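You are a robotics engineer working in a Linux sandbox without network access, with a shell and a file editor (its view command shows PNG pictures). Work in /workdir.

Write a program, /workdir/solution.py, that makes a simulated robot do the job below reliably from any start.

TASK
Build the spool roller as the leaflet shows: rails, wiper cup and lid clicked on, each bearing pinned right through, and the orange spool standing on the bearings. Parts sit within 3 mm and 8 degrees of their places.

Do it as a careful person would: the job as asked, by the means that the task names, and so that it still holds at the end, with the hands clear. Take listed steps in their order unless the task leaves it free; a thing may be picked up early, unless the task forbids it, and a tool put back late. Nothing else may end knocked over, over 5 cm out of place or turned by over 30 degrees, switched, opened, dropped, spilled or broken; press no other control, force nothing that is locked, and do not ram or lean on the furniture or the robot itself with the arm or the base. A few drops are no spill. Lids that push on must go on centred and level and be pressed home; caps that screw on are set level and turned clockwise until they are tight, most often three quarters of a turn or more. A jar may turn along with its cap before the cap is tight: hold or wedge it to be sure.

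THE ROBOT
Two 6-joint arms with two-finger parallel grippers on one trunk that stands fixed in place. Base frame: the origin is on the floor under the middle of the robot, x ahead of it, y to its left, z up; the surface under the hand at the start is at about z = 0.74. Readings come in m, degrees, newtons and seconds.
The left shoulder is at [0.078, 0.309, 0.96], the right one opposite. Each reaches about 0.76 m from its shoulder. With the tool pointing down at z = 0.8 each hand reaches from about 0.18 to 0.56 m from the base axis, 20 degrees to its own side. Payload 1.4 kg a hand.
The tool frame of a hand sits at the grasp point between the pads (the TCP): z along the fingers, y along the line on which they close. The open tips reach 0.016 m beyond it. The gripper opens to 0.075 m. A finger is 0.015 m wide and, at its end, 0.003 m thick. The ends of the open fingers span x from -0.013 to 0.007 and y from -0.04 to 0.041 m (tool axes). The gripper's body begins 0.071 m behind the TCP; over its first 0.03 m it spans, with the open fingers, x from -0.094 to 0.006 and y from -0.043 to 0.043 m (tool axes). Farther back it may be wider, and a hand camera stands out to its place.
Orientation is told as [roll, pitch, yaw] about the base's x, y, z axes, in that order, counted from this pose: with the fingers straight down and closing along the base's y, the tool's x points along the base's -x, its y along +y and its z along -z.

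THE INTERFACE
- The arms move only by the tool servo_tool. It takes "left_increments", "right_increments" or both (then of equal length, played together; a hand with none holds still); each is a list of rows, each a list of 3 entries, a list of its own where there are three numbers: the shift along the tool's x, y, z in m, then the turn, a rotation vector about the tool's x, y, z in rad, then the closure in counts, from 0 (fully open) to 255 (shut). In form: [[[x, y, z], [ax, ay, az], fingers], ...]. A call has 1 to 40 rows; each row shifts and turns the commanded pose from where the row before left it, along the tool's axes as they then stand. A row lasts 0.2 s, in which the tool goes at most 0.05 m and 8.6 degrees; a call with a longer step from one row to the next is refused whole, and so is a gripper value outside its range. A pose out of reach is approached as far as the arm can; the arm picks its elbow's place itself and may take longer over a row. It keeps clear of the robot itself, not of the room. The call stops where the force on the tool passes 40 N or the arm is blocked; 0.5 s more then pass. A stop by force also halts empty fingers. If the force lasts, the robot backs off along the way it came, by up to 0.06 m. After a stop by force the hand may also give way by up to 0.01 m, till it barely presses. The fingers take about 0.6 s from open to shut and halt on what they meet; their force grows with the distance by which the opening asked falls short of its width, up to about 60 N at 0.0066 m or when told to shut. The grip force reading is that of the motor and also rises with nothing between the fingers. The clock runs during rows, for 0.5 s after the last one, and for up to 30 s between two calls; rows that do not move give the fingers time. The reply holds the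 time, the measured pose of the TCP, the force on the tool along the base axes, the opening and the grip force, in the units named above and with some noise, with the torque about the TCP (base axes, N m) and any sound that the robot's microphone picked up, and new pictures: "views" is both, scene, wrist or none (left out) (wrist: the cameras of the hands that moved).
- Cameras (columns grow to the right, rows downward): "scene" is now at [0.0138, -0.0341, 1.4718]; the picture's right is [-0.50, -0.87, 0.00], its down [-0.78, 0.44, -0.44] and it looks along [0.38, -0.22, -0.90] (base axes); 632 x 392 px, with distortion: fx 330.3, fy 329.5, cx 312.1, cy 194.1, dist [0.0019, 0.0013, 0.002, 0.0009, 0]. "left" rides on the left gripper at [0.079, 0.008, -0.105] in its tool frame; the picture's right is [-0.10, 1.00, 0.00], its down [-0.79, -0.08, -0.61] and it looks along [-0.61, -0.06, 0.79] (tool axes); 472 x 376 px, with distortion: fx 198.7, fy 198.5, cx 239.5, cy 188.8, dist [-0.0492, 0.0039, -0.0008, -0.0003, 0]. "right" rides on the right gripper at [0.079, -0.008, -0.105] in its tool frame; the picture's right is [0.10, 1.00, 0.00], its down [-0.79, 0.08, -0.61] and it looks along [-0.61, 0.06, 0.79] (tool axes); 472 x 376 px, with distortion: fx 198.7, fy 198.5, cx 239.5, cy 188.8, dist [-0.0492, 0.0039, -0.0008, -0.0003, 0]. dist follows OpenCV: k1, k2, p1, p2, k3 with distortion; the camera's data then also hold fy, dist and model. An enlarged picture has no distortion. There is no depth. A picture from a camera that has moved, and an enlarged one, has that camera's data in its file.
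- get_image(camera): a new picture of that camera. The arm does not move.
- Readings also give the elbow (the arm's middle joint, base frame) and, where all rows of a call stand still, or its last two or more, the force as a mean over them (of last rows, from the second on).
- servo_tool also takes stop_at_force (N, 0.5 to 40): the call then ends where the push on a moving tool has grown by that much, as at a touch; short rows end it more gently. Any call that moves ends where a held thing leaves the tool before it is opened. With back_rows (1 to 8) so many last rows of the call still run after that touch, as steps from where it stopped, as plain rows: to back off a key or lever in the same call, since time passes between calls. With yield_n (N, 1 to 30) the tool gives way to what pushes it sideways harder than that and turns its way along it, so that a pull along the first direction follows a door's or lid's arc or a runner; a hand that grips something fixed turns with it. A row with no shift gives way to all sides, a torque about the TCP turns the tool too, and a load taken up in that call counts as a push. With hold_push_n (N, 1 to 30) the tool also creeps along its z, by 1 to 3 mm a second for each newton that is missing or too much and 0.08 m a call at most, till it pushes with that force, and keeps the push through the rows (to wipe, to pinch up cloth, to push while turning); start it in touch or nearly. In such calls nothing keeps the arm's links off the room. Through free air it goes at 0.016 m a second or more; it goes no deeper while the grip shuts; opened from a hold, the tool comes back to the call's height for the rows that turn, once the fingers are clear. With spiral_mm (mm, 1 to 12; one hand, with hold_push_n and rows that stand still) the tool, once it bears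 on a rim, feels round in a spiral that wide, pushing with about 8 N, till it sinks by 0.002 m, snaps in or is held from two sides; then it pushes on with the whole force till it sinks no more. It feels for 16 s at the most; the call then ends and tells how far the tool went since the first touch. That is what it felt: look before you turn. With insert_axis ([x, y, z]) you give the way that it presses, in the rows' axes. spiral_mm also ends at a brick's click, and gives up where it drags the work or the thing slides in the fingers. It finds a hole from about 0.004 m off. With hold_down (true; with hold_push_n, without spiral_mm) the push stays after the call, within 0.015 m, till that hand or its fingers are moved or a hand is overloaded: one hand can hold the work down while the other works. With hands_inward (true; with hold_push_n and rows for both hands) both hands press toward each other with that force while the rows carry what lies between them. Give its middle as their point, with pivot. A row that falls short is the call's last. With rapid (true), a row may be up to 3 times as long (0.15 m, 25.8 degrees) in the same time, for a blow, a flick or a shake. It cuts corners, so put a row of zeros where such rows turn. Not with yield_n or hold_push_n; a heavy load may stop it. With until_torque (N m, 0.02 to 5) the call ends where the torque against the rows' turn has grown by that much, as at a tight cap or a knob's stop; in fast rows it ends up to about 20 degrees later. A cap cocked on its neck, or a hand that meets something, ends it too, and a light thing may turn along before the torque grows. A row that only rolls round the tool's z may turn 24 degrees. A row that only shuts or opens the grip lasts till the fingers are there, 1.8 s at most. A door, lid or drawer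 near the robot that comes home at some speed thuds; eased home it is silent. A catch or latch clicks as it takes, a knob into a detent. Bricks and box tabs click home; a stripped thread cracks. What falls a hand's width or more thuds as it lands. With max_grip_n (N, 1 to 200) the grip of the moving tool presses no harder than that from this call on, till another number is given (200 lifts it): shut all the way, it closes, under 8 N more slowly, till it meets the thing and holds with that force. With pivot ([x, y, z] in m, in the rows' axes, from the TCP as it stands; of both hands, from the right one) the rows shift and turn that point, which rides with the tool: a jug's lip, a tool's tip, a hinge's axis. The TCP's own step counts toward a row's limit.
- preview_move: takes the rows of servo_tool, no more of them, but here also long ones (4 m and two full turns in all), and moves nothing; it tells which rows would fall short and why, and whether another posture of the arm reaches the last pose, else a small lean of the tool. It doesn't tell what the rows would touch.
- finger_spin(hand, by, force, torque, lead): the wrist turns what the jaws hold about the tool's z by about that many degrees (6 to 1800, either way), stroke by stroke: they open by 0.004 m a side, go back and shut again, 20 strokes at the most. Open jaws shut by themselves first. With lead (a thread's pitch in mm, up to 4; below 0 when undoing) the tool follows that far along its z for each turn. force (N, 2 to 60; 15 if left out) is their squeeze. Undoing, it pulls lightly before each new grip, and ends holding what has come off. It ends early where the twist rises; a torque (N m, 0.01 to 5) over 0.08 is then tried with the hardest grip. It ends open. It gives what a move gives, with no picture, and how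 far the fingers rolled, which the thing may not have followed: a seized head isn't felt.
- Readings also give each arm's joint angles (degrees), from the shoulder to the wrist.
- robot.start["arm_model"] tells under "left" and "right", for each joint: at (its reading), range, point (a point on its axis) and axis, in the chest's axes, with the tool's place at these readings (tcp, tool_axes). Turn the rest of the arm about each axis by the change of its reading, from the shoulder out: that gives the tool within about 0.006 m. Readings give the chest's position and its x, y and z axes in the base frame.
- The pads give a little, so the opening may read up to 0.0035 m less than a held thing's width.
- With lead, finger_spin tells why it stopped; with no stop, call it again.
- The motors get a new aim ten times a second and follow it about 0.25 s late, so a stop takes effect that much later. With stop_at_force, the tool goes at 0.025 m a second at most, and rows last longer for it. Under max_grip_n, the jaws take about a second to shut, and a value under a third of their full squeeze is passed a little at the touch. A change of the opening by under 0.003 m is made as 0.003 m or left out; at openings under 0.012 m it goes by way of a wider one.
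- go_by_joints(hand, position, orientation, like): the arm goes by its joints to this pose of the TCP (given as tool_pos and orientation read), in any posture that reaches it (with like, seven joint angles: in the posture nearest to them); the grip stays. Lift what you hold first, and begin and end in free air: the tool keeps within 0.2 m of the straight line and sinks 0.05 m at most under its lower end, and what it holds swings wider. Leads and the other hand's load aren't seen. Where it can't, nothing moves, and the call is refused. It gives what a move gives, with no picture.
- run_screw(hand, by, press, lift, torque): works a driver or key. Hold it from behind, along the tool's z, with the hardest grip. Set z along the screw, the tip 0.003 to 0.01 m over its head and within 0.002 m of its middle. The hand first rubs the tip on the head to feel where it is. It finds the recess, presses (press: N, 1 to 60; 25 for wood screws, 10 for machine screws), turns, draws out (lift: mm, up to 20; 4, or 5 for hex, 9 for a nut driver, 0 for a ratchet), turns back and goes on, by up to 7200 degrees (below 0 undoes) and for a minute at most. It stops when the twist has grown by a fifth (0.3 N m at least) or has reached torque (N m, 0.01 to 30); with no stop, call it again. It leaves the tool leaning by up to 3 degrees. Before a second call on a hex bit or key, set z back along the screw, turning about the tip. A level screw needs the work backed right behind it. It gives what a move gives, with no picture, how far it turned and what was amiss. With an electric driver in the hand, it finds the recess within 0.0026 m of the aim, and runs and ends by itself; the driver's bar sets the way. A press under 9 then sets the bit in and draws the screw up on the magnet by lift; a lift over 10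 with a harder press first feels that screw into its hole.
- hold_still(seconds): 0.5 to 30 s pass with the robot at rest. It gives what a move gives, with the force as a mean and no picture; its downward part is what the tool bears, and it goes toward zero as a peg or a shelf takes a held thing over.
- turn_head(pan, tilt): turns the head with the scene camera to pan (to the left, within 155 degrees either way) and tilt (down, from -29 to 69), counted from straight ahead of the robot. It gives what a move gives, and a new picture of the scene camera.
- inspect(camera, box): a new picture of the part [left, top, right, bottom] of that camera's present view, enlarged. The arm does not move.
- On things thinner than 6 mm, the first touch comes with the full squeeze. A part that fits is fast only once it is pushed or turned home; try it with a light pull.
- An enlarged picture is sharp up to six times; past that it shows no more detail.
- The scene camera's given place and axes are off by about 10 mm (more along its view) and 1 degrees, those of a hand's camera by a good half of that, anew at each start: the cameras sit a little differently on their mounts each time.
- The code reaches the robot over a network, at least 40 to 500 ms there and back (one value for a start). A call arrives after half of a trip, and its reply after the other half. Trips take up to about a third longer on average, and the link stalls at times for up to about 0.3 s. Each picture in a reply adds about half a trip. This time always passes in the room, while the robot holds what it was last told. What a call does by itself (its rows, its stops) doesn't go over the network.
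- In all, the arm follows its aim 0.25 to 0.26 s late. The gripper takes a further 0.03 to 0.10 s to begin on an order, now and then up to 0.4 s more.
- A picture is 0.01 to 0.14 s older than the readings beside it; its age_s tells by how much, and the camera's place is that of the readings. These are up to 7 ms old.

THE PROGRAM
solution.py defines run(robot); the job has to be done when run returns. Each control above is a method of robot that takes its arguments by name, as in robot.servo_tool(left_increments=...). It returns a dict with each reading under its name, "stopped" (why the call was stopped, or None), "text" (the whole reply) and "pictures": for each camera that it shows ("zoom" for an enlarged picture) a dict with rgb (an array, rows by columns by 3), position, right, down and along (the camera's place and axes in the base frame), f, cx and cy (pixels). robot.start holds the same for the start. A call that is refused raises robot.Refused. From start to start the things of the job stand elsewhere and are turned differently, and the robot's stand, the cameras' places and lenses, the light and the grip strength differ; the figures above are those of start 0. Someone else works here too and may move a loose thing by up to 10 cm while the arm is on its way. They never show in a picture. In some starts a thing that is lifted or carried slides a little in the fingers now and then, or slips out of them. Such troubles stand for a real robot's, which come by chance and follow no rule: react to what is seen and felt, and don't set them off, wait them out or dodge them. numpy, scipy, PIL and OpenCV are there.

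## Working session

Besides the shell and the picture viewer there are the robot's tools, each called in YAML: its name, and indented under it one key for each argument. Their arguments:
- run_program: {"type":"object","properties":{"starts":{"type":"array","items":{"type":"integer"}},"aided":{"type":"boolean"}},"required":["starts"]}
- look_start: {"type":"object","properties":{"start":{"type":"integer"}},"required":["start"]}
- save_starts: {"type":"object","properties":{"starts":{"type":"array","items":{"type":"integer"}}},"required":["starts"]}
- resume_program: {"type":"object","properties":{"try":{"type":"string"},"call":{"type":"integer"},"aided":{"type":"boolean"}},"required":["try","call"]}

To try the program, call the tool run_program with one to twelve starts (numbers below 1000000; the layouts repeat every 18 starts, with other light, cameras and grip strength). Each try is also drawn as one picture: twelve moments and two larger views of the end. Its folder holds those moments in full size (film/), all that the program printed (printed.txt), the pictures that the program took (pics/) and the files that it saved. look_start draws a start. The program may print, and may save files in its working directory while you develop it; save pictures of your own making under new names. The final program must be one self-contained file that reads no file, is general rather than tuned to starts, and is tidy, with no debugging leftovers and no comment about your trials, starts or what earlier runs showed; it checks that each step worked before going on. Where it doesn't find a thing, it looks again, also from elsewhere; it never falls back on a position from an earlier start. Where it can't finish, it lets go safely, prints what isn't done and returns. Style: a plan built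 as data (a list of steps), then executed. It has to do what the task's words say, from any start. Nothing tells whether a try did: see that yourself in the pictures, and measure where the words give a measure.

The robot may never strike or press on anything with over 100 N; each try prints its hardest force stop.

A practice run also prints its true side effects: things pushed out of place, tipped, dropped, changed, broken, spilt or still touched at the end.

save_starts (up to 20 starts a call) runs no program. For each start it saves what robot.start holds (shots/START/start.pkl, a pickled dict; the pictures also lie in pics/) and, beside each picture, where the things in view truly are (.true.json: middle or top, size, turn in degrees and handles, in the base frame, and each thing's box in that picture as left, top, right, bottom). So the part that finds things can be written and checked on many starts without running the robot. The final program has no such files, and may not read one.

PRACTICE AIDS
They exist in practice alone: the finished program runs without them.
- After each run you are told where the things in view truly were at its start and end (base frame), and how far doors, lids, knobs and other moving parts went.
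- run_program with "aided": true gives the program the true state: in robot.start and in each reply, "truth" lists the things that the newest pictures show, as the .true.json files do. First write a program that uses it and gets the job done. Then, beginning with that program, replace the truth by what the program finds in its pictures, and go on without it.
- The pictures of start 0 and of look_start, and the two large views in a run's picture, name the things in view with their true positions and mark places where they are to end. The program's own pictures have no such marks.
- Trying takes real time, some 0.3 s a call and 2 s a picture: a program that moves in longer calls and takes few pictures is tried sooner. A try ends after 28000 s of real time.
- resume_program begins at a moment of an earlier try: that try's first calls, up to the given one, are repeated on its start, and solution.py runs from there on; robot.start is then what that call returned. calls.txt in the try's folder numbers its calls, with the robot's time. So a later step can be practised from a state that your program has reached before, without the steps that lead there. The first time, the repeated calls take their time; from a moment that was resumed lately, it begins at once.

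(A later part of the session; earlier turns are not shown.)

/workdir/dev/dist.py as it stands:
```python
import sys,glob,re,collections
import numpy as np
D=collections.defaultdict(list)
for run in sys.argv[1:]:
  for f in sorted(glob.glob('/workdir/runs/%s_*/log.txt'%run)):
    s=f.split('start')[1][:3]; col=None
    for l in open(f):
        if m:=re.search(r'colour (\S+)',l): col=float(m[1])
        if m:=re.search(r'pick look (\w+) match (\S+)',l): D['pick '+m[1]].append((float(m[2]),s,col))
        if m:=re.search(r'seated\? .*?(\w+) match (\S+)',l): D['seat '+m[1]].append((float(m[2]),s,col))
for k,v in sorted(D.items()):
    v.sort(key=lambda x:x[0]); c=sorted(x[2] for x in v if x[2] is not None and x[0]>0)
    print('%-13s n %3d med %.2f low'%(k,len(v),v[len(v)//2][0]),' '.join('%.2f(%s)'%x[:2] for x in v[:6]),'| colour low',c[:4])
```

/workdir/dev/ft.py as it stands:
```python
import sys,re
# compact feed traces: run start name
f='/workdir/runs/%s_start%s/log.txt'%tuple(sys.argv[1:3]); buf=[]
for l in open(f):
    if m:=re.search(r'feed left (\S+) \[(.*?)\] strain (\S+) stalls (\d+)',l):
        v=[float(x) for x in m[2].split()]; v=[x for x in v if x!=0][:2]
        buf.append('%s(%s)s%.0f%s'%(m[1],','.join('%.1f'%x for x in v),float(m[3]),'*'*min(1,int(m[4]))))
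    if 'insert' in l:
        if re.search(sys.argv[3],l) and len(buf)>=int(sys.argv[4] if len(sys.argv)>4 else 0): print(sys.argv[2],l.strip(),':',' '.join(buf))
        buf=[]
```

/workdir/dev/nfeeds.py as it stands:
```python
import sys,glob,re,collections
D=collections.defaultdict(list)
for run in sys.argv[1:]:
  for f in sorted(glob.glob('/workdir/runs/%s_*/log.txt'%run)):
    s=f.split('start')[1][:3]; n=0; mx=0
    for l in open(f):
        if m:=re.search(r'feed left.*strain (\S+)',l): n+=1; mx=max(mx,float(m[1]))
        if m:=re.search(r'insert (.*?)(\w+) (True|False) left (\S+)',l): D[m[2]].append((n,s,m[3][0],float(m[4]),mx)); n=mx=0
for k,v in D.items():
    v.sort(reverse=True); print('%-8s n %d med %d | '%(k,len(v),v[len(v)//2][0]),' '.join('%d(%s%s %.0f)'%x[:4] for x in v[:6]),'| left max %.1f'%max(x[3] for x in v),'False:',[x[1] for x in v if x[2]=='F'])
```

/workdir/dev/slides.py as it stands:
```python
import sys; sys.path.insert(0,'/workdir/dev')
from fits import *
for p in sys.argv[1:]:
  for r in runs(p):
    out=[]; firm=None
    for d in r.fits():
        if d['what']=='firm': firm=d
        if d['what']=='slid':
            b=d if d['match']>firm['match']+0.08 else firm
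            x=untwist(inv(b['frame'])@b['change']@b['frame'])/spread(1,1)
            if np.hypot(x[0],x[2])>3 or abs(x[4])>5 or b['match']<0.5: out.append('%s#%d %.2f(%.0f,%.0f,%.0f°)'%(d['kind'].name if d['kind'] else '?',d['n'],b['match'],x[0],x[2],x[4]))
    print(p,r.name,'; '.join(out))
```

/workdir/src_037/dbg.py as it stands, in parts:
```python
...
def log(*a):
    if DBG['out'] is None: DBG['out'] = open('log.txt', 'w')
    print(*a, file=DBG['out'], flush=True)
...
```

run_program:
  starts: [311,317,329,335,310,316,308,312,315,318,320,322]

```text
start 311: the program ran to its end; ended at 1101 s after 678 calls; force stops 0; side effects: none; picture: runs/037_start311/film.png
truly, at the start (base frame, m): ball bearing middle [0.285, 0.14, 0.758], turned 0.0 degrees; white axle pin middle [0.303, 0.21, 0.759], turned 0.0 degrees; ball bearing middle [0.349, 0.14, 0.758], turned 0.0 degrees; white axle pin middle [0.351, 0.21, 0.759], turned 180.0 degrees; ball bearing middle [0.413, 0.14, 0.758], turned 0.0 degrees; white axle pin middle [0.399, 0.21, 0.759], turned 180.0 degrees; ball bearing middle [0.477, 0.14, 0.758], turned 0.0 degrees; white axle pin middle [0.447, 0.21, 0.759], turned 0.0 degrees; yellow felt plug middle [0.442, 0.271, 0.753], turned -69.0 degrees; orange filament spool middle [0.395, -0.25, 0.816], turned -85.0 degrees; blue rail middle [0.375, -0.108, 0.758], turned -97.0 degrees; blue rail middle [0.287, -0.175, 0.758], turned -107.0 degrees; green wiper cup middle [0.232, 0.207, 0.754], turned 17.0 degrees; green wiper lid middle [0.195, -0.059, 0.752], turned -1.0 degrees; roller base middle [0.382, -0.01, 0.75], turned -90.0 degrees; blue whistle middle [0.307, 0.463, 0.748], turned -10.0 degrees
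truly, at the end (base frame, m): ball bearing middle [0.448, -0.031, 0.778], turned 0.0 degrees; white axle pin middle [0.447, 0.015, 0.779], turned 180.0 degrees; ball bearing middle [0.363, 0.01, 0.778], turned -177.0 degrees; white axle pin middle [0.363, 0.015, 0.779], turned 0.0 degrees; ball bearing middle [0.448, 0.009, 0.778], turned 1.0 degrees; white axle pin middle [0.447, -0.036, 0.779], turned 180.0 degrees; ball bearing middle [0.363, -0.03, 0.778], turned -178.0 degrees; white axle pin middle [0.363, -0.036, 0.779], turned 180.0 degrees; yellow felt plug middle [0.311, -0.011, 0.777], turned -114.0 degrees; orange filament spool middle [0.405, -0.01, 0.852], turned 0.0 degrees; blue rail middle [0.405, 0.01, 0.77], turned -90.0 degrees; blue rail middle [0.405, -0.031, 0.77], turned -90.0 degrees; green wiper cup middle [0.311, -0.01, 0.766], turned 0.0 degrees; green wiper lid middle [0.311, -0.01, 0.786], turned 19.0 degrees; blue whistle middle [0.307, 0.463, 0.748], turned -10.0 degrees; yellow boat middle [0.417, 0.47, 0.75], turned 8.0 degrees
The spool roller is built.

start 317: the program ran to its end; ended at 1093 s after 618 calls; force stops 0; side effects: none; picture: runs/037_start317/film.png
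truly, at the start (base frame, m): ball bearing middle [0.285, 0.09, 0.758], turned 0.0 degrees; white axle pin middle [0.303, 0.16, 0.759], turned 0.0 degrees; ball bearing middle [0.349, 0.09, 0.758], turned 0.0 degrees; white axle pin middle [0.351, 0.16, 0.759], turned 180.0 degrees; ball bearing middle [0.413, 0.09, 0.758], turned 0.0 degrees; white axle pin middle [0.399, 0.16, 0.759], turned 180.0 degrees; ball bearing middle [0.477, 0.09, 0.758], turned 0.0 degrees; white axle pin middle [0.447, 0.16, 0.759], turned 0.0 degrees; yellow felt plug middle [0.459, 0.058, 0.753], turned 3.0 degrees; orange filament spool middle [0.395, -0.3, 0.816], turned -85.0 degrees; blue rail middle [0.414, -0.149, 0.758], turned -73.0 degrees; blue rail middle [0.269, -0.155, 0.758], turned -77.0 degrees; green wiper cup middle [0.261, 0.015, 0.754], turned -27.0 degrees; green wiper lid middle [0.195, -0.026, 0.752], turned -36.0 degrees; roller base middle [0.382, -0.06, 0.75], turned -90.0 degrees; leaflet middle [0.659, -0.093, 0.873], turned -86.0 degrees
truly, at the end (base frame, m): ball bearing middle [0.448, -0.04, 0.778], turned -4.0 degrees; white axle pin middle [0.447, -0.035, 0.779], turned 0.0 degrees; ball bearing middle [0.448, -0.082, 0.778], turned -1.0 degrees; white axle pin middle [0.363, -0.036, 0.779], turned 180.0 degrees; ball bearing middle [0.363, -0.041, 0.778], turned 172.0 degrees; white axle pin middle [0.447, -0.087, 0.779], turned 180.0 degrees; ball bearing middle [0.363, -0.081, 0.778], turned 177.0 degrees; white axle pin middle [0.363, -0.086, 0.779], turned 180.0 degrees; yellow felt plug middle [0.311, -0.062, 0.777], turned -8.0 degrees; orange filament spool middle [0.405, -0.061, 0.852], turned 0.0 degrees; blue rail middle [0.405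, -0.041, 0.77], turned -90.0 degrees; blue rail middle [0.405, -0.082, 0.77], turned 90.0 degrees; green wiper cup middle [0.311, -0.061, 0.766], turned -90.0 degrees; green wiper lid middle [0.311, -0.061, 0.786], turned -35.0 degrees; blue whistle middle [0.307, 0.413, 0.748], turned -10.0 degrees; white toy box lid flap middle [0.39, 0.52, 0.741], turned to 0.0 degrees (shut 90.0, open 0.0)
truly, parts that move: white toy box lid flap turns from 90 (shut) to 0 (open) degrees: 0 at the start, 0 to 0 on the way, 0 at the end
felt plug: the plug is not where it was
The spool roller is built.

start 329: the program ran to its end; ended at 1147 s after 628 calls; force stops 0; side effects: none; picture: runs/037_start329/film.png
truly, at the start (base frame, m): ball bearing middle [0.285, 0.14, 0.758], turned 0.0 degrees; white axle pin middle [0.303, 0.211, 0.759], turned 0.0 degrees; ball bearing middle [0.349, 0.14, 0.758], turned 0.0 degrees; white axle pin middle [0.351, 0.211, 0.759], turned 180.0 degrees; ball bearing middle [0.413, 0.14, 0.758], turned 0.0 degrees; white axle pin middle [0.399, 0.211, 0.759], turned 180.0 degrees; ball bearing middle [0.477, 0.14, 0.758], turned 0.0 degrees; white axle pin middle [0.447, 0.211, 0.759], turned 0.0 degrees; yellow felt plug middle [0.442, 0.271, 0.753], turned -69.0 degrees; orange filament spool middle [0.395, -0.25, 0.816], turned -85.0 degrees; blue rail middle [0.375, -0.108, 0.758], turned -97.0 degrees; blue rail middle [0.287, -0.174, 0.758], turned -107.0 degrees; green wiper cup middle [0.232, 0.207, 0.754], turned 17.0 degrees; green wiper lid middle [0.195, -0.059, 0.752], turned -1.0 degrees; roller base middle [0.382, -0.01, 0.75], turned -90.0 degrees; blue whistle middle [0.307, 0.463, 0.748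], turned -10.0 degrees
truly, at the end (base frame, m): ball bearing middle [0.448, -0.03, 0.778], turned 0.0 degrees; white axle pin middle [0.447, 0.016, 0.779], turned -180.0 degrees; ball bearing middle [0.447, 0.01, 0.778], turned 0.0 degrees; white axle pin middle [0.363, 0.015, 0.779], turned 0.0 degrees; ball bearing middle [0.363, 0.011, 0.778], turned -177.0 degrees; white axle pin middle [0.447, -0.035, 0.779], turned -180.0 degrees; ball bearing middle [0.363, -0.03, 0.778], turned -176.0 degrees; white axle pin middle [0.363, -0.035, 0.779], turned 180.0 degrees; yellow felt plug middle [0.311, -0.01, 0.777], turned -104.0 degrees; orange filament spool middle [0.405, -0.01, 0.852], turned 1.0 degrees; blue rail middle [0.405, 0.011, 0.77], turned -90.0 degrees; blue rail middle [0.405, -0.03, 0.77], turned -90.0 degrees; green wiper cup middle [0.311, -0.01, 0.766], turned 0.0 degrees; green wiper lid middle [0.311, -0.01, 0.786], turned -2.0 degrees; blue whistle middle [0.307, 0.463, 0.748], turned -10.0 degrees; yellow boat middle [0.416, 0.47, 0.75], turned 8.0 degrees
The spool roller is built.

start 335: the program ran to its end; ended at 1094 s after 613 calls; force stops 0; side effects: none; picture: runs/037_start335/film.png
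truly, at the start (base frame, m): ball bearing middle [0.285, 0.09, 0.758], turned 0.0 degrees; white axle pin middle [0.303, 0.16, 0.759], turned 0.0 degrees; ball bearing middle [0.349, 0.09, 0.758], turned 0.0 degrees; white axle pin middle [0.351, 0.16, 0.759], turned 180.0 degrees; ball bearing middle [0.413, 0.09, 0.758], turned 0.0 degrees; white axle pin middle [0.399, 0.16, 0.759], turned 180.0 degrees; ball bearing middle [0.477, 0.09, 0.758], turned 0.0 degrees; white axle pin middle [0.447, 0.16, 0.759], turned 0.0 degrees; yellow felt plug middle [0.459, 0.058, 0.753], turned 3.0 degrees; orange filament spool middle [0.395, -0.3, 0.816], turned -85.0 degrees; blue rail middle [0.414, -0.149, 0.758], turned -73.0 degrees; blue rail middle [0.269, -0.155, 0.758], turned -77.0 degrees; green wiper cup middle [0.261, 0.015, 0.754], turned -27.0 degrees; green wiper lid middle [0.195, -0.026, 0.752], turned -36.0 degrees; roller base middle [0.382, -0.06, 0.75], turned -90.0 degrees; blue whistle middle [0.307, 0.413, 0.748], turned -10.0 degrees
truly, at the end (base frame, m): ball bearing middle [0.448, -0.082, 0.778], turned 0.0 degrees; white axle pin middle [0.448, -0.035, 0.779], turned 179.0 degrees; ball bearing middle [0.363, -0.04, 0.778], turned -1.0 degrees; white axle pin middle [0.363, -0.035, 0.779], turned 179.0 degrees; ball bearing middle [0.448, -0.04, 0.778], turned -1.0 degrees; white axle pin middle [0.448, -0.086, 0.779], turned 179.0 degrees; ball bearing middle [0.363, -0.08, 0.778], turned -180.0 degrees; white axle pin middle [0.363, -0.085, 0.779], turned -1.0 degrees; yellow felt plug middle [0.312, -0.06, 0.777], turned -22.0 degrees; orange filament spool middle [0.405, -0.06, 0.852], turned 0.0 degrees; blue rail middle [0.406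, -0.04, 0.77], turned -91.0 degrees; blue rail middle [0.405, -0.081, 0.77], turned 89.0 degrees; green wiper cup middle [0.311, -0.06, 0.766], turned -1.0 degrees; green wiper lid middle [0.311, -0.06, 0.786], turned -36.0 degrees; blue whistle middle [0.307, 0.413, 0.748], turned -10.0 degrees; yellow boat middle [0.417, 0.42, 0.75], turned 8.0 degrees
truly, parts that move: white toy box lid flap turns from 90 (shut) to 0 (open) degrees: 0 at the start, 0 to 0 on the way, 0 at the end
The spool roller is built.

start 310: the program ran to its end; ended at 1150 s after 590 calls; force stops 0; side effects: none; picture: runs/037_start310/film.png
truly, at the start (base frame, m): ball bearing middle [0.435, 0.19, 0.758], turned 0.0 degrees; white axle pin middle [0.453, 0.26, 0.759], turned 0.0 degrees; ball bearing middle [0.499, 0.19, 0.758], turned 0.0 degrees; white axle pin middle [0.501, 0.26, 0.759], turned 180.0 degrees; ball bearing middle [0.563, 0.19, 0.758], turned 0.0 degrees; white axle pin middle [0.549, 0.26, 0.759], turned 180.0 degrees; ball bearing middle [0.627, 0.19, 0.758], turned 0.0 degrees; white axle pin middle [0.597, 0.26, 0.759], turned 0.0 degrees; yellow felt plug middle [0.378, 0.146, 0.753], turned -63.0 degrees; orange filament spool middle [0.545, -0.2, 0.816], turned -85.0 degrees; blue rail middle [0.55, -0.042, 0.758], turned -73.0 degrees; blue rail middle [0.497, -0.131, 0.758], turned -76.0 degrees; green wiper cup middle [0.392, 0.244, 0.754], turned -120.0 degrees; green wiper lid middle [0.384, -0.008, 0.752], turned -90.0 degrees; roller base middle [0.532, 0.04, 0.75], turned -90.0 degrees; blue whistle middle [0.457, 0.513, 0.748], turned -10.0 degrees
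truly, at the end (base frame, m): ball bearing middle [0.597, 0.059, 0.778], turned -1.0 degrees; white axle pin middle [0.597, 0.065, 0.779], turned 180.0 degrees; ball bearing middle [0.513, 0.06, 0.778], turned 0.0 degrees; white axle pin middle [0.513, 0.065, 0.779], turned -179.0 degrees; ball bearing middle [0.597, 0.02, 0.778], turned 0.0 degrees; white axle pin middle [0.597, 0.015, 0.779], turned -179.0 degrees; ball bearing middle [0.513, 0.019, 0.778], turned 179.0 degrees; white axle pin middle [0.513, 0.013, 0.779], turned -179.0 degrees; yellow felt plug middle [0.461, 0.04, 0.777], turned -46.0 degrees; orange filament spool middle [0.555, 0.041, 0.852], turned 0.0 degrees; blue rail middle [0.555, 0.06, 0.77], turned -90.0 degrees; blue rail middle [0.555, 0.019, 0.77], turned -89.0 degrees; green wiper cup middle [0.461, 0.039, 0.766], turned 180.0 degrees; green wiper lid middle [0.461, 0.039, 0.786], turned -75.0 degrees; blue whistle middle [0.457, 0.513, 0.748], turned -10.0 degrees; yellow boat middle [0.567, 0.52, 0.75], turned 8.0 degrees
felt plug: the plug is not where it was
The spool roller is built.

start 316: the program ran to its end; ended at 985 s after 605 calls; force stops 0; side effects: none; picture: runs/037_start316/film.png
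truly, at the start (base frame, m): ball bearing middle [0.435, 0.09, 0.758], turned 0.0 degrees; white axle pin middle [0.453, 0.161, 0.759], turned 0.0 degrees; ball bearing middle [0.499, 0.09, 0.758], turned 0.0 degrees; white axle pin middle [0.501, 0.161, 0.759], turned 180.0 degrees; ball bearing middle [0.563, 0.09, 0.758], turned 0.0 degrees; white axle pin middle [0.549, 0.161, 0.759], turned 180.0 degrees; ball bearing middle [0.627, 0.09, 0.758], turned 0.0 degrees; white axle pin middle [0.597, 0.161, 0.759], turned 0.0 degrees; yellow felt plug middle [0.397, -0.22, 0.753], turned 106.0 degrees; orange filament spool middle [0.545, -0.3, 0.816], turned -85.0 degrees; blue rail middle [0.46, -0.149, 0.75], turned 72.0 degrees; blue rail middle [0.533, -0.236, 0.758], turned -95.0 degrees; green wiper cup middle [0.436, 0.035, 0.754], turned -105.0 degrees; green wiper lid middle [0.333, -0.091, 0.752], turned 36.0 degrees; roller base middle [0.532, -0.06, 0.75], turned -90.0 degrees; blue whistle middle [0.457, 0.413, 0.748], turned -10.0 degrees
truly, at the end (base frame, m): ball bearing middle [0.597, -0.04, 0.778], turned 0.0 degrees; white axle pin middle [0.597, -0.034, 0.779], turned 180.0 degrees; ball bearing middle [0.512, -0.039, 0.778], turned 0.0 degrees; white axle pin middle [0.513, -0.034, 0.779], turned -180.0 degrees; ball bearing middle [0.597, -0.08, 0.778], turned 180.0 degrees; white axle pin middle [0.597, -0.085, 0.779], turned 180.0 degrees; ball bearing middle [0.512, -0.08, 0.778], turned 180.0 degrees; white axle pin middle [0.512, -0.085, 0.779], turned 180.0 degrees; yellow felt plug middle [0.46, -0.059, 0.777], turned 126.0 degrees; orange filament spool middle [0.555, -0.059, 0.852], turned 0.0 degrees; blue rail middle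 [0.555, -0.08, 0.77], turned 90.0 degrees; blue rail middle [0.555, -0.039, 0.77], turned -90.0 degrees; green wiper cup middle [0.461, -0.059, 0.766], turned -89.0 degrees; green wiper lid middle [0.461, -0.059, 0.786], turned 30.0 degrees; blue whistle middle [0.457, 0.413, 0.748], turned -10.0 degrees; white toy box right lid wing middle [0.437, 0.607, 0.741], turned to 0.0 degrees (shut 90.0, open 0.0)
truly, parts that move: white toy box right lid wing turns from 90 (shut) to 0 (open) degrees: 0 at the start, 0 to 0 on the way, 0 at the end
The spool roller is built.

start 308: the program ran to its end; ended at 903 s after 602 calls; force stops 0; side effects: none; picture: runs/037_start308/film.png
truly, at the start (base frame, m): ball bearing middle [0.435, 0.09, 0.758], turned 0.0 degrees; white axle pin middle [0.453, 0.16, 0.759], turned 0.0 degrees; ball bearing middle [0.499, 0.09, 0.758], turned 0.0 degrees; white axle pin middle [0.501, 0.16, 0.759], turned 180.0 degrees; ball bearing middle [0.563, 0.09, 0.758], turned 0.0 degrees; white axle pin middle [0.549, 0.16, 0.759], turned 180.0 degrees; ball bearing middle [0.627, 0.09, 0.758], turned 0.0 degrees; white axle pin middle [0.597, 0.16, 0.759], turned 0.0 degrees; yellow felt plug middle [0.621, 0.031, 0.753], turned 33.0 degrees; orange filament spool middle [0.545, -0.3, 0.816], turned -85.0 degrees; blue rail middle [0.454, -0.135, 0.758], turned -99.0 degrees; blue rail middle [0.578, -0.233, 0.758], turned -98.0 degrees; green wiper cup middle [0.38, -0.031, 0.754], turned -29.0 degrees; green wiper lid middle [0.348, -0.174, 0.752], turned 180.0 degrees; white toy box right lid wing middle [0.438, 0.607, 0.741], turned to 0.0 degrees (shut 90.0, open 0.0); blue whistle middle [0.457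, 0.413, 0.748], turned -10.0 degrees
truly, at the end (base frame, m): ball bearing middle [0.597, -0.04, 0.778], turned 0.0 degrees; white axle pin middle [0.597, -0.035, 0.779], turned 180.0 degrees; ball bearing middle [0.512, -0.039, 0.778], turned 0.0 degrees; white axle pin middle [0.513, -0.035, 0.779], turned 180.0 degrees; ball bearing middle [0.597, -0.081, 0.778], turned 0.0 degrees; white axle pin middle [0.597, -0.086, 0.779], turned 0.0 degrees; ball bearing middle [0.512, -0.081, 0.778], turned 0.0 degrees; white axle pin middle [0.513, -0.086, 0.779], turned 180.0 degrees; yellow felt plug middle [0.461, -0.06, 0.777], turned 18.0 degrees; orange filament spool middle [0.555, -0.06, 0.852], turned 0.0 degrees; blue rail middle [0.555, -0.04, 0.77], turned -90.0 degrees; blue rail middle [0.555, -0.081, 0.77], turned -90.0 degrees; green wiper cup middle [0.461, -0.061, 0.766], turned -1.0 degrees; green wiper lid middle [0.461, -0.061, 0.786], turned -175.0 degrees; blue whistle middle [0.457, 0.413, 0.748], turned -10.0 degrees; white toy box right lid wing middle [0.438, 0.607, 0.741], turned to 0.0 degrees (shut 90.0, open 0.0)
truly, parts that move: white toy box right lid wing turns from 90 (shut) to 0 (open) degrees: 0 at the start, 0 to 0 on the way, 0 at the end
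The spool roller is built.

start 312: the program ran to its end; ended at 895 s after 615 calls; force stops 0; side effects: none; picture: runs/037_start312/film.png
truly, at the start (base frame, m): ball bearing middle [0.385, 0.04, 0.758], turned 0.0 degrees; white axle pin middle [0.403, 0.11, 0.759], turned 0.0 degrees; ball bearing middle [0.449, 0.04, 0.758], turned 0.0 degrees; white axle pin middle [0.451, 0.11, 0.759], turned 180.0 degrees; ball bearing middle [0.513, 0.04, 0.758], turned 0.0 degrees; white axle pin middle [0.499, 0.11, 0.759], turned 180.0 degrees; ball bearing middle [0.577, 0.04, 0.758], turned 0.0 degrees; white axle pin middle [0.547, 0.11, 0.759], turned 0.0 degrees; yellow felt plug middle [0.584, -0.024, 0.753], turned 133.0 degrees; orange filament spool middle [0.495, -0.35, 0.816], turned -85.0 degrees; blue rail middle [0.393, -0.194, 0.758], turned -95.0 degrees; blue rail middle [0.46, -0.272, 0.758], turned -74.0 degrees; green wiper cup middle [0.288, 0.056, 0.754], turned 55.0 degrees; green wiper lid middle [0.355, -0.077, 0.752], turned -58.0 degrees; roller base middle [0.482, -0.11, 0.75], turned -90.0 degrees; blue whistle middle [0.407, 0.363, 0.748], turned -10.0 degrees
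truly, at the end (base frame, m): ball bearing middle [0.547, -0.089, 0.778], turned 1.0 degrees; white axle pin middle [0.547, -0.085, 0.779], turned -179.0 degrees; ball bearing middle [0.463, -0.09, 0.778], turned 176.0 degrees; white axle pin middle [0.463, -0.085, 0.779], turned -180.0 degrees; ball bearing middle [0.547, -0.13, 0.778], turned -180.0 degrees; white axle pin middle [0.547, -0.135, 0.779], turned -180.0 degrees; ball bearing middle [0.462, -0.13, 0.778], turned 1.0 degrees; white axle pin middle [0.463, -0.136, 0.779], turned -180.0 degrees; yellow felt plug middle [0.411, -0.111, 0.777], turned 132.0 degrees; orange filament spool middle [0.505, -0.112, 0.852], turned 2.0 degrees; blue rail middle [0.505, -0.09, 0.77], turned -90.0 degrees; blue rail middle [0.505, -0.131, 0.77], turned -90.0 degrees; green wiper cup middle [0.411, -0.11, 0.766], turned 0.0 degrees; green wiper lid middle [0.411, -0.11, 0.786], turned -68.0 degrees; blue whistle middle [0.407, 0.363, 0.748], turned -10.0 degrees; white toy box right lid wing middle [0.388, 0.557, 0.741], turned to 0.0 degrees (shut 90.0, open 0.0)
truly, parts that move: white toy box right lid wing turns from 90 (shut) to 0 (open) degrees: 0 at the start, 0 to 0 on the way, 0 at the end
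The spool roller is built.

start 315: the program ran to its end; ended at 990 s after 593 calls; force stops 0; side effects: none; picture: runs/037_start315/film.png
truly, at the start (base frame, m): ball bearing middle [0.335, 0.19, 0.758], turned 0.0 degrees; white axle pin middle [0.353, 0.26, 0.759], turned 0.0 degrees; ball bearing middle [0.399, 0.19, 0.758], turned 0.0 degrees; white axle pin middle [0.401, 0.26, 0.759], turned 180.0 degrees; ball bearing middle [0.463, 0.19, 0.758], turned 0.0 degrees; white axle pin middle [0.449, 0.26, 0.759], turned 180.0 degrees; ball bearing middle [0.527, 0.19, 0.758], turned 0.0 degrees; white axle pin middle [0.497, 0.26, 0.759], turned 0.0 degrees; yellow felt plug middle [0.451, 0.116, 0.753], turned 53.0 degrees; orange filament spool middle [0.445, -0.2, 0.816], turned -85.0 degrees; blue rail middle [0.424, -0.062, 0.758], turned -87.0 degrees; blue rail middle [0.424, -0.12, 0.758], turned -104.0 degrees; green wiper cup middle [0.269, 0.132, 0.754], turned 158.0 degrees; green wiper lid middle [0.256, -0.128, 0.752], turned 15.0 degrees; roller base middle [0.432, 0.04, 0.75], turned -90.0 degrees; blue whistle middle [0.357, 0.513, 0.748], turned -10.0 degrees
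truly, at the end (base frame, m): ball bearing middle [0.412, 0.061, 0.778], turned 0.0 degrees; white axle pin middle [0.497, 0.065, 0.779], turned 180.0 degrees; ball bearing middle [0.497, 0.06, 0.778], turned 0.0 degrees; white axle pin middle [0.413, 0.065, 0.779], turned 180.0 degrees; ball bearing middle [0.497, 0.02, 0.778], turned 0.0 degrees; white axle pin middle [0.497, 0.014, 0.779], turned -180.0 degrees; ball bearing middle [0.413, 0.019, 0.778], turned 171.0 degrees; white axle pin middle [0.413, 0.014, 0.779], turned -180.0 degrees; yellow felt plug middle [0.361, 0.04, 0.777], turned 38.0 degrees; orange filament spool middle [0.455, 0.039, 0.852], turned 0.0 degrees; blue rail middle [0.455, 0.06, 0.77], turned -90.0 degrees; blue rail middle [0.455, 0.019, 0.77], turned -90.0 degrees; green wiper cup middle [0.361, 0.039, 0.766], turned 91.0 degrees; green wiper lid middle [0.361, 0.039, 0.786], turned 10.0 degrees; blue whistle middle [0.357, 0.513, 0.748], turned -10.0 degrees; yellow boat middle [0.467, 0.52, 0.75], turned 8.0 degrees
The spool roller is built.

start 318: the program ran to its end; ended at 1068 s after 635 calls; force stops 0; side effects: none; picture: runs/037_start318/film.png
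truly, at the start (base frame, m): ball bearing middle [0.385, 0.14, 0.758], turned 0.0 degrees; white axle pin middle [0.403, 0.21, 0.759], turned 0.0 degrees; ball bearing middle [0.449, 0.14, 0.758], turned 0.0 degrees; white axle pin middle [0.451, 0.21, 0.759], turned 180.0 degrees; ball bearing middle [0.513, 0.14, 0.758], turned 0.0 degrees; white axle pin middle [0.499, 0.21, 0.759], turned 180.0 degrees; ball bearing middle [0.577, 0.14, 0.758], turned 0.0 degrees; white axle pin middle [0.547, 0.21, 0.759], turned 0.0 degrees; yellow felt plug middle [0.371, 0.258, 0.753], turned 57.0 degrees; orange filament spool middle [0.495, -0.25, 0.816], turned -85.0 degrees; blue rail middle [0.441, -0.091, 0.758], turned -88.0 degrees; blue rail middle [0.39, -0.144, 0.758], turned -88.0 degrees; green wiper cup middle [0.293, 0.037, 0.754], turned -118.0 degrees; green wiper lid middle [0.318, -0.073, 0.752], turned 99.0 degrees; roller base middle [0.482, -0.01, 0.75], turned -90.0 degrees; blue whistle middle [0.407, 0.463, 0.748], turned -10.0 degrees
truly, at the end (base frame, m): ball bearing middle [0.547, 0.01, 0.778], turned -1.0 degrees; white axle pin middle [0.547, 0.015, 0.779], turned 180.0 degrees; ball bearing middle [0.462, 0.011, 0.778], turned 0.0 degrees; white axle pin middle [0.463, 0.015, 0.779], turned 180.0 degrees; ball bearing middle [0.547, -0.031, 0.778], turned -1.0 degrees; white axle pin middle [0.547, -0.036, 0.779], turned 180.0 degrees; ball bearing middle [0.462, -0.031, 0.778], turned 180.0 degrees; white axle pin middle [0.462, -0.035, 0.779], turned 180.0 degrees; yellow felt plug middle [0.411, -0.01, 0.777], turned 19.0 degrees; orange filament spool middle [0.505, -0.009, 0.852], turned 0.0 degrees; blue rail middle [0.505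, -0.031, 0.77], turned -90.0 degrees; blue rail middle [0.505, 0.01, 0.77], turned -90.0 degrees; green wiper cup middle [0.411, -0.01, 0.766], turned -179.0 degrees; green wiper lid middle [0.411, -0.01, 0.786], turned 99.0 degrees; blue whistle middle [0.407, 0.463, 0.748], turned -10.0 degrees; white toy box right lid wing middle [0.388, 0.657, 0.741], turned to 0.0 degrees (shut 90.0, open 0.0)
truly, parts that move: white toy box right lid wing turns from 90 (shut) to 0 (open) degrees: 0 at the start, 0 to 0 on the way, 0 at the end
right rail: the rail is not where it was
The spool roller is built.

start 320: the program ran to its end; ended at 1021 s after 617 calls; force stops 0; side effects: none; picture: runs/037_start320/film.png
truly, at the start (base frame, m): ball bearing middle [0.335, 0.19, 0.758], turned 0.0 degrees; white axle pin middle [0.353, 0.26, 0.759], turned 0.0 degrees; ball bearing middle [0.399, 0.19, 0.758], turned 0.0 degrees; white axle pin middle [0.401, 0.26, 0.759], turned 180.0 degrees; ball bearing middle [0.463, 0.19, 0.758], turned 0.0 degrees; white axle pin middle [0.449, 0.26, 0.759], turned 180.0 degrees; ball bearing middle [0.527, 0.19, 0.758], turned 0.0 degrees; white axle pin middle [0.497, 0.26, 0.759], turned 0.0 degrees; yellow felt plug middle [0.333, 0.131, 0.753], turned 61.0 degrees; orange filament spool middle [0.445, -0.2, 0.816], turned -85.0 degrees; blue rail middle [0.45, -0.033, 0.758], turned -84.0 degrees; blue rail middle [0.444, -0.102, 0.758], turned -99.0 degrees; green wiper cup middle [0.279, 0.158, 0.754], turned 68.0 degrees; green wiper lid middle [0.325, -0.082, 0.752], turned -90.0 degrees; roller base middle [0.432, 0.04, 0.75], turned -90.0 degrees; blue whistle middle [0.357, 0.513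, 0.748], turned -10.0 degrees
truly, at the end (base frame, m): ball bearing middle [0.413, 0.06, 0.778], turned -180.0 degrees; white axle pin middle [0.497, 0.065, 0.779], turned -179.0 degrees; ball bearing middle [0.498, 0.06, 0.778], turned 0.0 degrees; white axle pin middle [0.413, 0.065, 0.779], turned 0.0 degrees; ball bearing middle [0.498, 0.019, 0.778], turned 0.0 degrees; white axle pin middle [0.497, 0.015, 0.779], turned -180.0 degrees; ball bearing middle [0.413, 0.019, 0.778], turned -180.0 degrees; white axle pin middle [0.413, 0.014, 0.779], turned -180.0 degrees; yellow felt plug middle [0.361, 0.04, 0.777], turned 53.0 degrees; orange filament spool middle [0.455, 0.04, 0.852], turned 0.0 degrees; blue rail middle [0.455, 0.06, 0.77], turned -90.0 degrees; blue rail middle [0.455, 0.019, 0.77], turned -90.0 degrees; green wiper cup middle [0.361, 0.04, 0.766], turned 91.0 degrees; green wiper lid middle [0.361, 0.04, 0.786], turned -79.0 degrees; blue whistle middle [0.357, 0.513, 0.748], turned -10.0 degrees; yellow boat middle [0.467, 0.52, 0.75], turned 8.0 degrees
The spool roller is built.

start 322: the program ran to its end; ended at 1003 s after 577 calls; force stops 0; side effects: none; picture: runs/037_start322/film.png
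truly, at the start (base frame, m): ball bearing middle [0.335, 0.19, 0.758], turned 0.0 degrees; white axle pin middle [0.353, 0.26, 0.759], turned 0.0 degrees; ball bearing middle [0.399, 0.19, 0.758], turned 0.0 degrees; white axle pin middle [0.401, 0.26, 0.759], turned 180.0 degrees; ball bearing middle [0.463, 0.19, 0.758], turned 0.0 degrees; white axle pin middle [0.449, 0.26, 0.759], turned 180.0 degrees; ball bearing middle [0.527, 0.19, 0.758], turned 0.0 degrees; white axle pin middle [0.497, 0.26, 0.759], turned 0.0 degrees; yellow felt plug middle [0.306, 0.094, 0.753], turned 27.0 degrees; orange filament spool middle [0.445, -0.2, 0.816], turned -85.0 degrees; blue rail middle [0.382, -0.043, 0.758], turned -93.0 degrees; blue rail middle [0.435, -0.105, 0.758], turned -97.0 degrees; green wiper cup middle [0.277, 0.042, 0.754], turned -122.0 degrees; green wiper lid middle [0.304, -0.089, 0.752], turned 88.0 degrees; roller base middle [0.432, 0.04, 0.75], turned -90.0 degrees; blue whistle middle [0.357, 0.513, 0.748], turned -10.0 degrees
truly, at the end (base frame, m): ball bearing middle [0.413, 0.06, 0.778], turned -1.0 degrees; white axle pin middle [0.498, 0.065, 0.779], turned 180.0 degrees; ball bearing middle [0.498, 0.059, 0.778], turned -1.0 degrees; white axle pin middle [0.413, 0.065, 0.779], turned 180.0 degrees; ball bearing middle [0.498, 0.019, 0.778], turned 0.0 degrees; white axle pin middle [0.497, 0.014, 0.779], turned 0.0 degrees; ball bearing middle [0.413, 0.019, 0.778], turned -172.0 degrees; white axle pin middle [0.413, 0.013, 0.779], turned 180.0 degrees; yellow felt plug middle [0.361, 0.041, 0.777], turned 28.0 degrees; orange filament spool middle [0.455, 0.041, 0.852], turned -1.0 degrees; blue rail middle [0.455, 0.06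, 0.77], turned -90.0 degrees; blue rail middle [0.455, 0.019, 0.77], turned -90.0 degrees; green wiper cup middle [0.361, 0.04, 0.766], turned -90.0 degrees; green wiper lid middle [0.361, 0.04, 0.786], turned 103.0 degrees; blue whistle middle [0.357, 0.513, 0.748], turned -10.0 degrees; yellow boat middle [0.467, 0.52, 0.75], turned 8.0 degrees
The spool roller is built.
```

```bash
cd /workdir && cat > dev/scan.sh <<'E'
#!/bin/bash
cd /workdir; grep -E "TROUBLE|press again|held up|heard.*(pop|thud)|blocked| short|left the tool" runs/$1_*/log.txt | sed "s/runs\/$1_start//; s/\/log.txt//" | cut -c1-130
python3 dev/nfeeds.py $1; python3 dev/slides.py $1 | awk 'NF>2'
grep -E "set down" runs/$1_*/log.txt | sed 's/runs\///; s/\/log.txt//' | awk '{gsub(/[\[\]]/," "); if ($NF>2.5 || $NF<-3) print}'
grep -E "seated\? spool" runs/$1_*/log.txt | sed 's/.*match//' | tr '\n' ' '
E
chmod +x dev/scan.sh; dev/scan.sh 037; echo; python3 dev/pinches.py 037 | grep -E "POP|after +[1-9]"; python3 dev/dist.py 037
```

```text
310:   !! 835.2 None ['heard: pop']
310:TROUBLE felt plug the plug is not where it was
316:   !! 245.8 stopped in row 2 (right hand): the arm was blocked; the commanded pose is now the measured one ['stopped in row 2 
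316:  press again right rail True
317:   !! 527.4 stopped in row 2 (left hand): the held thing left the tool; the commanded pose is now the measured one ['stopped i
317:TROUBLE felt plug the plug is not where it was
318:TROUBLE right rail the rail is not where it was
329:   held up [  2.52   3.25 -13.31]
rail     n 24 med 7 |  39(329T 3) 38(311T 0) 20(312T 0) 11(310T -0) 9(318T 1) 8(320T 0) | left max 3.2 False: []
bearing  n 48 med 7 |  30(312T 15) 28(311T 14) 27(315T 16) 24(312T 16) 21(322T 14) 20(308T 16) | left max 16.4 False: []
pin      n 48 med 14 |  31(320T 10) 27(335T 11) 20(320T 9) 19(320T 9) 17(308T 10) 16(322T 6) | left max 10.8 False: []
cup      n 12 med 7 |  12(317T 3) 10(329T 2) 9(335T 2) 8(315T 2) 8(312T 2) 7(311T 2) | left max 2.7 False: []
plug     n 12 med 9 |  19(311T 5) 12(317T 4) 11(329T 4) 10(312T 5) 10(308T 5) 9(320T 1) | left max 5.1 False: []
lid      n 12 med 13 |  60(318T 1) 13(329T 1) 13(322T -1) 13(320T 0) 13(317T -0) 13(312T 0) | left max 0.8 False: []
spool    n 12 med 11 |  17(310T -1) 14(335T 0) 13(322T 0) 13(316T -0) 12(320T -0) 12(311T -0) | left max 0.5 False: []
037 335 rail#12 0.72(0,3,-1°); spool#91 0.70(-1,5,2°)
 0.79 [ 0.53  0.2  -0.58]  0.79 [ 0.31  1.35 -0.08]  0.78 [ 0.23 -0.19 -0.09]  0.83 [ 0.06 -1.58 -0.26]  0.82 [ 0.19 -0.98 -0.01]  0.85 [ 0.26  0.41 -0.23]  0.87 [-0.01 -0.04  0.33]  0.85 [0.15 0.67 0.04]  0.84 [ 0.48  0.17 -0.04]  0.82 [0.2  1.31 0.02]  0.82 [-0.02 -0.08  0.07]  0.74 [ 0.11 -0.16 -0.02] 
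310 r near right out  7.9 last gap 32.3/32.4 x  0.1  ylag  1.9  z -0.2 (dz  0.5) after  0.9 POP 3/3
315 l near left  out  7.3 last gap 34.7/34.7 x -1.3  ylag  0.1  z -1.7 (dz  0.2) after  1.9 
322 r near right out  5.9 last gap 34.6/34.6 x -0.7  ylag -0.0  z -1.9 (dz -0.2) after  1.3 
335 l far left   out  6.1 last gap 34.4/34.4 x -0.4  ylag -0.1  z -1.0 (dz -0.0) after  1.4 
pick bearing  n  48 med 0.84 low 0.68(316) 0.71(312) 0.75(316) 0.76(310) 0.76(317) 0.80(311) | colour low [0.82, 0.84, 0.85, 0.86]
pick cup      n  13 med 0.72 low 0.67(308) 0.67(310) 0.69(335) 0.71(316) 0.71(329) 0.72(311) | colour low [0.72, 1.0, 1.0, 1.0]
pick lid      n  16 med 0.84 low 0.75(310) 0.78(315) 0.80(308) 0.81(322) 0.82(335) 0.83(311) | colour low [0.61, 0.63, 0.69, 0.69]
pick pin      n  77 med 0.90 low 0.83(308) 0.85(308) 0.85(308) 0.85(310) 0.85(311) 0.86(308) | colour low [1.0, 1.0, 1.0, 1.0]
pick plug     n  14 med 0.82 low 0.00(310) 0.00(317) 0.74(312) 0.76(317) 0.78(310) 0.79(311) | colour low [0.77, 0.78, 0.78, 0.81]
pick rail     n  29 med 0.91 low 0.00(318) 0.75(308) 0.83(311) 0.83(329) 0.86(310) 0.87(311) | colour low [0.74, 0.96, 0.96, 0.99]
pick spool    n  12 med 0.80 low 0.69(308) 0.71(335) 0.75(316) 0.79(315) 0.80(310) 0.80(311) | colour low [0.76, 0.77, 0.78, 0.78]
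seat bearing  n  48 med 0.85 low 0.71(317) 0.72(318) 0.74(317) 0.74(322) 0.76(329) 0.77(311) | colour low [0.53, 0.61, 0.68, 0.71]
seat cup      n  12 med 0.75 low 0.65(310) 0.69(308) 0.70(322) 0.72(316) 0.72(335) 0.73(318) | colour low [1.0, 1.0, 1.0, 1.0]
seat lid      n  12 med 0.84 low 0.74(308) 0.81(310) 0.82(317) 0.82(322) 0.82(335) 0.84(315) | colour low [0.78, 0.79, 0.79, 0.8]
seat pin      n  98 med 0.81 low 0.61(335) 0.62(317) 0.64(335) 0.66(308) 0.67(320) 0.68(322) | colour low [0.85, 0.88, 0.91, 0.92]
seat plug     n  12 med 0.71 low 0.68(312) 0.69(310) 0.69(311) 0.70(320) 0.71(315) 0.71(329) | colour low [0.73, 1.0, 1.0, 1.0]
seat rail     n  24 med 0.88 low 0.77(335) 0.82(317) 0.84(312) 0.84(316) 0.85(310) 0.85(317) | colour low [0.7, 0.74, 0.94, 0.94]
seat spool    n  12 med 0.82 low 0.74(335) 0.78(311) 0.79(308) 0.79(310) 0.82(315) 0.82(322) | colour low [0.62, 0.62, 0.63, 0.63]
```

```bash
cd /workdir && grep -B14 -A14 "left the tool" runs/037_start317/log.txt | grep -vE "mat |learn|colour|fit match" | cut -c1-150; python3 dev/ft.py 037 318 lid 20; python3 dev/ft.py 037 329 rail 20; python3 dev/ft.py 037 311 rail 20;  python3 dev/ft.py 037 312 bearing 20; python3 dev/ft.py 037 315 bearing 20
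```

```text
  insert near left pin True left 5.1 clicks 0
  pinch with left [np.float64(0.2), np.float64(0.2)]
   way rise (0, 0) spare 1.4 16
  view 50 left near left pin t 520.2 call 291
  seated? near left pin match 0.81 [-0.27  3.46 -0.18]
   settle [2.16 0.9  1.16]
   settle [-0.46 -0.27 -0.81]
   settle [-0.85  0.84  0.44]
   pinch gap 34.9 [-0.85 -1.88 -1.69]
   !! 527.4 stopped in row 2 (left hand): the held thing left the tool; the commanded pose is now the measured one ['stopped in row 2 (left hand): the
   pinch gap 32.4 [-0.7  -2.71 -0.09]
  pinched near left pin gap 32.5 clicks 0
  view 51 left near left pin t 531.4 call 300
  seated? near left pin match 0.91 [-0.32  0.09 -0.03]
== far right pin t 531.4 call 300
   no route 5
   no route 5
   route [np.int32(0), np.int32(111), np.int32(1), np.int32(141), 167] 13
   route [np.int32(0), np.int32(111), np.int32(1), np.int32(141), 167] 13
318 insert wiper lid True left 0.6 clicks 1 : 18.1(-1.7,-2.0)s3 16.6(-0.9,-1.3)s2 16.2(-1.1,-1.5)s2 14.8(0.6,-0.7)s1 15.1(0.5,-0.4)s1 12.1(-0.2,-1.0)s1 11.7(1.1,-0.3)s2 11.8(0.7,0.6)s4 10.2(1.3,1.2)s6 7.8(0.3,0.5)s6 6.3(0.5,0.7)s7 6.1(0.5,0.6)s9* 6.3(0.4,0.6)s10* 6.5(0.6,0.6)s10* 9.2(-1.4,-1.2)s2 11.0(-0.6,-0.8)s2 11.1(-0.7,-0.2)s2 10.5(-0.2,1.0)s2 9.2(-0.2,0.9)s3 10.0(0.3,1.2)s6 9.6(0.3,1.9)s7 7.4(-0.8,1.3)s7 6.3(-1.1,0.9)s8 6.3(-0.6,1.3)s11* 6.1(-0.5,1.0)s11* 6.0(-0.5,1.1)s11* 8.7(-1.0,0.5)s2 8.5(0.2,-0.8)s2 10.8(2.4,0.7)s2 13.6(2.7,0.7)s6 13.8(2.9,0.7)s6 12.2(1.8,-0.2)s7 10.0(0.9,-0.9)s7 7.3(0.5,-1.2)s7 6.2(1.4,-0.8)s8 5.9(1.3,-1.0)s10* 6.3(1.9,-0.4)s11* 6.2(2.0,-0.3)s11* 9.9(-1.1,-3.0)s2 11.0(0.2,-1.4)s1 14.5(1.0,1.0)s5 14.4(0.7,0.9)s6 13.7(-1.3,-0.9)s5 13.5(-1.4,-0.7)s7 11.5(-0.8,-0.1)s8 9.8(-1.4,0.6)s9 7.7(-1.5,0.4)s9 5.8(-1.4,0.5)s10 5.5(-1.4,0.5)s12* 12.9(-0.3,1.5)s1 10.8(-1.3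,0.6)s3 10.8(-1.3,0.6)s3 10.2(-2.0,0.0)s3 9.8(-2.1,-0.5)s4 9.7(-1.1,0.4)s3 7.8(-0.8,0.3)s3 6.4(-0.7,0.4)s4 6.1(-1.2,-0.1)s5* 3.2(-1.3,-0.3)s4 2.9(-1.2,-0.2)s5*
329 insert right rail True left 3.2 clicks 1 : 12.8(1.2,0.2)s3 10.5(-0.7,-1.3)s3 10.4(-1.0,-1.3)s3 10.6(-0.5,-0.3)s3 9.9(1.7,1.4)s4* 9.0(0.8,1.7)s4 9.0(0.9,1.7)s6* 8.9(0.8,1.7)s7* 8.9(0.8,1.8)s8* 10.6(-3.3,-0.3)s2 11.3(-0.7,1.2)s3 11.1(-0.8,2.1)s3 11.6(0.4,2.8)s5 11.5(-0.6,1.9)s5 11.1(-0.9,1.9)s5 9.4(-0.5,2.1)s6 9.2(-0.2,2.0)s8* 9.1(-0.7,1.8)s8* 9.0(-0.6,1.6)s8* 11.3(0.4,1.4)s2 10.9(1.2,0.6)s2 11.0(1.4,0.5)s2 10.5(2.6,-0.2)s3 9.1(2.1,-0.8)s4 8.9(2.7,-0.6)s6* 9.1(3.0,-0.7)s8* 9.0(2.2,-0.6)s8* 12.9(0.2,-1.8)s2 13.7(0.5,-1.7)s2 13.4(-0.2,-1.6)s3 13.7(-0.9,0.0)s2 15.0(-0.6,0.0)s5 14.2(0.2,0.9)s7 13.3(-0.4,0.0)s7 10.9(-1.2,-0.3)s7 10.0(-0.6,0.2)s8* 4.7(-0.8,-0.4)s5 4.3(-0.8,-0.0)s6* 4.5(-0.4,-0.0)s9*
311 insert left rail True left 0.3 clicks 1 : 9.6(-1.8,-0.0)s3 9.0(-2.1,-0.5)s5* 9.4(0.3,-0.2)s6* 9.4(1.3,0.5)s8* 13.7(1.9,-1.0)s2 15.6(1.7,-0.6)s2 16.3(-0.8,0.3)s2 15.9(-0.7,0.4)s4 16.1(-0.3,1.6)s6 13.8(0.1,2.6)s7 12.1(-1.4,1.3)s5 10.6(-1.0,1.4)s6 9.5(-0.6,2.3)s8 9.1(-0.6,2.2)s10* 9.0(-0.6,2.2)s10* 9.0(0.1,3.1)s11* 12.2(-0.9,0.5)s1 12.1(-0.2,-0.2)s0 12.5(1.7,0.7)s1 12.2(1.3,-0.0)s1 14.1(2.2,0.3)s6 14.2(2.6,0.3)s6 10.8(1.4,-0.7)s5 9.3(1.8,-0.3)s6 9.6(1.8,-0.3)s9* 9.1(1.9,-0.4)s9* 8.8(1.5,-0.0)s9* 12.4(1.4,-0.7)s1 13.0(0.6,-1.6)s2 13.4(-0.2,-1.3)s2 13.5(-0.6,-0.8)s2 13.4(-1.1,-0.2)s2 12.7(-1.0,-0.3)s3 9.2(-1.6,-0.5)s3 8.9(-1.2,-0.1)s4* 5.4(-0.7,-0.1)s2 4.7(-0.7,0.3)s4* 2.3(-1.0,0.4)s4
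312 insert near left bearing True left 15.5 clicks 0 : 24.2(0.5,-1.5)s3 23.6(1.8,-1.7)s4* 23.6(1.4,-1.5)s5* 23.3(0.9,0.2)s6* 28.5(-0.5,0.8)s2 26.3(-1.0,0.2)s2 26.5(-0.9,0.3)s2 26.2(0.1,0.9)s1 26.3(0.1,0.9)s1 25.4(-0.3,1.6)s1 24.9(-0.0,1.7)s3* 23.5(0.6,2.1)s3 23.2(0.3,2.0)s6* 23.3(0.3,2.2)s7* 23.1(0.3,2.1)s8* 24.1(-1.1,0.7)s1 25.9(1.3,1.4)s5 25.8(1.7,0.5)s6 25.7(1.5,0.2)s6 23.5(1.2,-0.4)s6 21.3(1.2,-0.8)s6 19.8(2.1,-0.7)s7 16.3(1.4,-1.2)s6 15.1(1.7,-0.7)s7
312 insert far right bearing True left 15.4 clicks 0 : 24.5(-0.9,-0.7)s2 24.6(-1.2,-0.4)s1* 24.0(-0.0,0.8)s1* 26.3(1.4,2.6)s5 23.8(-0.3,1.6)s4 23.9(-0.3,1.6)s6* 23.8(0.6,1.7)s8* 23.7(1.2,0.6)s8* 26.6(-1.9,-0.1)s2 28.0(-1.0,2.0)s1 28.0(-1.0,2.0)s1 28.0(-1.0,2.0)s2 28.2(-0.8,2.1)s2 26.6(-0.7,2.0)s3 25.0(-0.6,2.0)s4 24.5(-1.0,2.3)s6* 23.8(0.8,2.9)s8* 23.8(0.3,2.2)s8* 28.9(1.8,2.5)s2 28.7(1.6,2.4)s1 28.5(0.9,0.9)s0 28.7(1.3,-0.1)s0 28.4(1.4,-0.1)s2 27.6(2.5,-0.2)s4 26.2(1.4,-0.4)s3 23.8(0.7,-0.8)s3 23.5(1.5,-0.7)s5* 17.3(1.2,-0.4)s1 17.0(1.2,-0.6)s3* 15.6(2.7,-0.1)s4
315 insert far left bearing True left 16.4 clicks 0 : 23.9(-1.4,0.5)s3 24.1(-0.7,-0.1)s5* 23.7(1.3,-1.6)s6* 23.7(0.1,-0.8)s7* 28.1(-2.5,0.6)s3 29.2(-2.0,0.3)s1 29.5(-0.8,-0.4)s0 29.4(-0.5,0.1)s1 29.4(0.3,1.1)s2 28.6(0.2,1.4)s3 25.3(-0.6,1.6)s3 25.1(0.3,1.2)s5* 23.4(0.7,1.1)s5 23.2(0.6,1.1)s7* 23.3(0.4,1.1)s8* 23.3(0.9,-0.1)s9* 29.6(2.9,-1.1)s2 29.3(3.0,-1.1)s2 29.4(3.1,-0.5)s4 27.8(1.9,0.1)s4 27.7(1.8,0.1)s4 24.3(0.3,0.6)s4 24.1(0.9,0.5)s4* 20.7(1.5,-0.2)s4 19.8(1.6,-1.0)s4* 16.3(0.7,-0.1)s4 16.2(0.3,-0.3)s4*
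```

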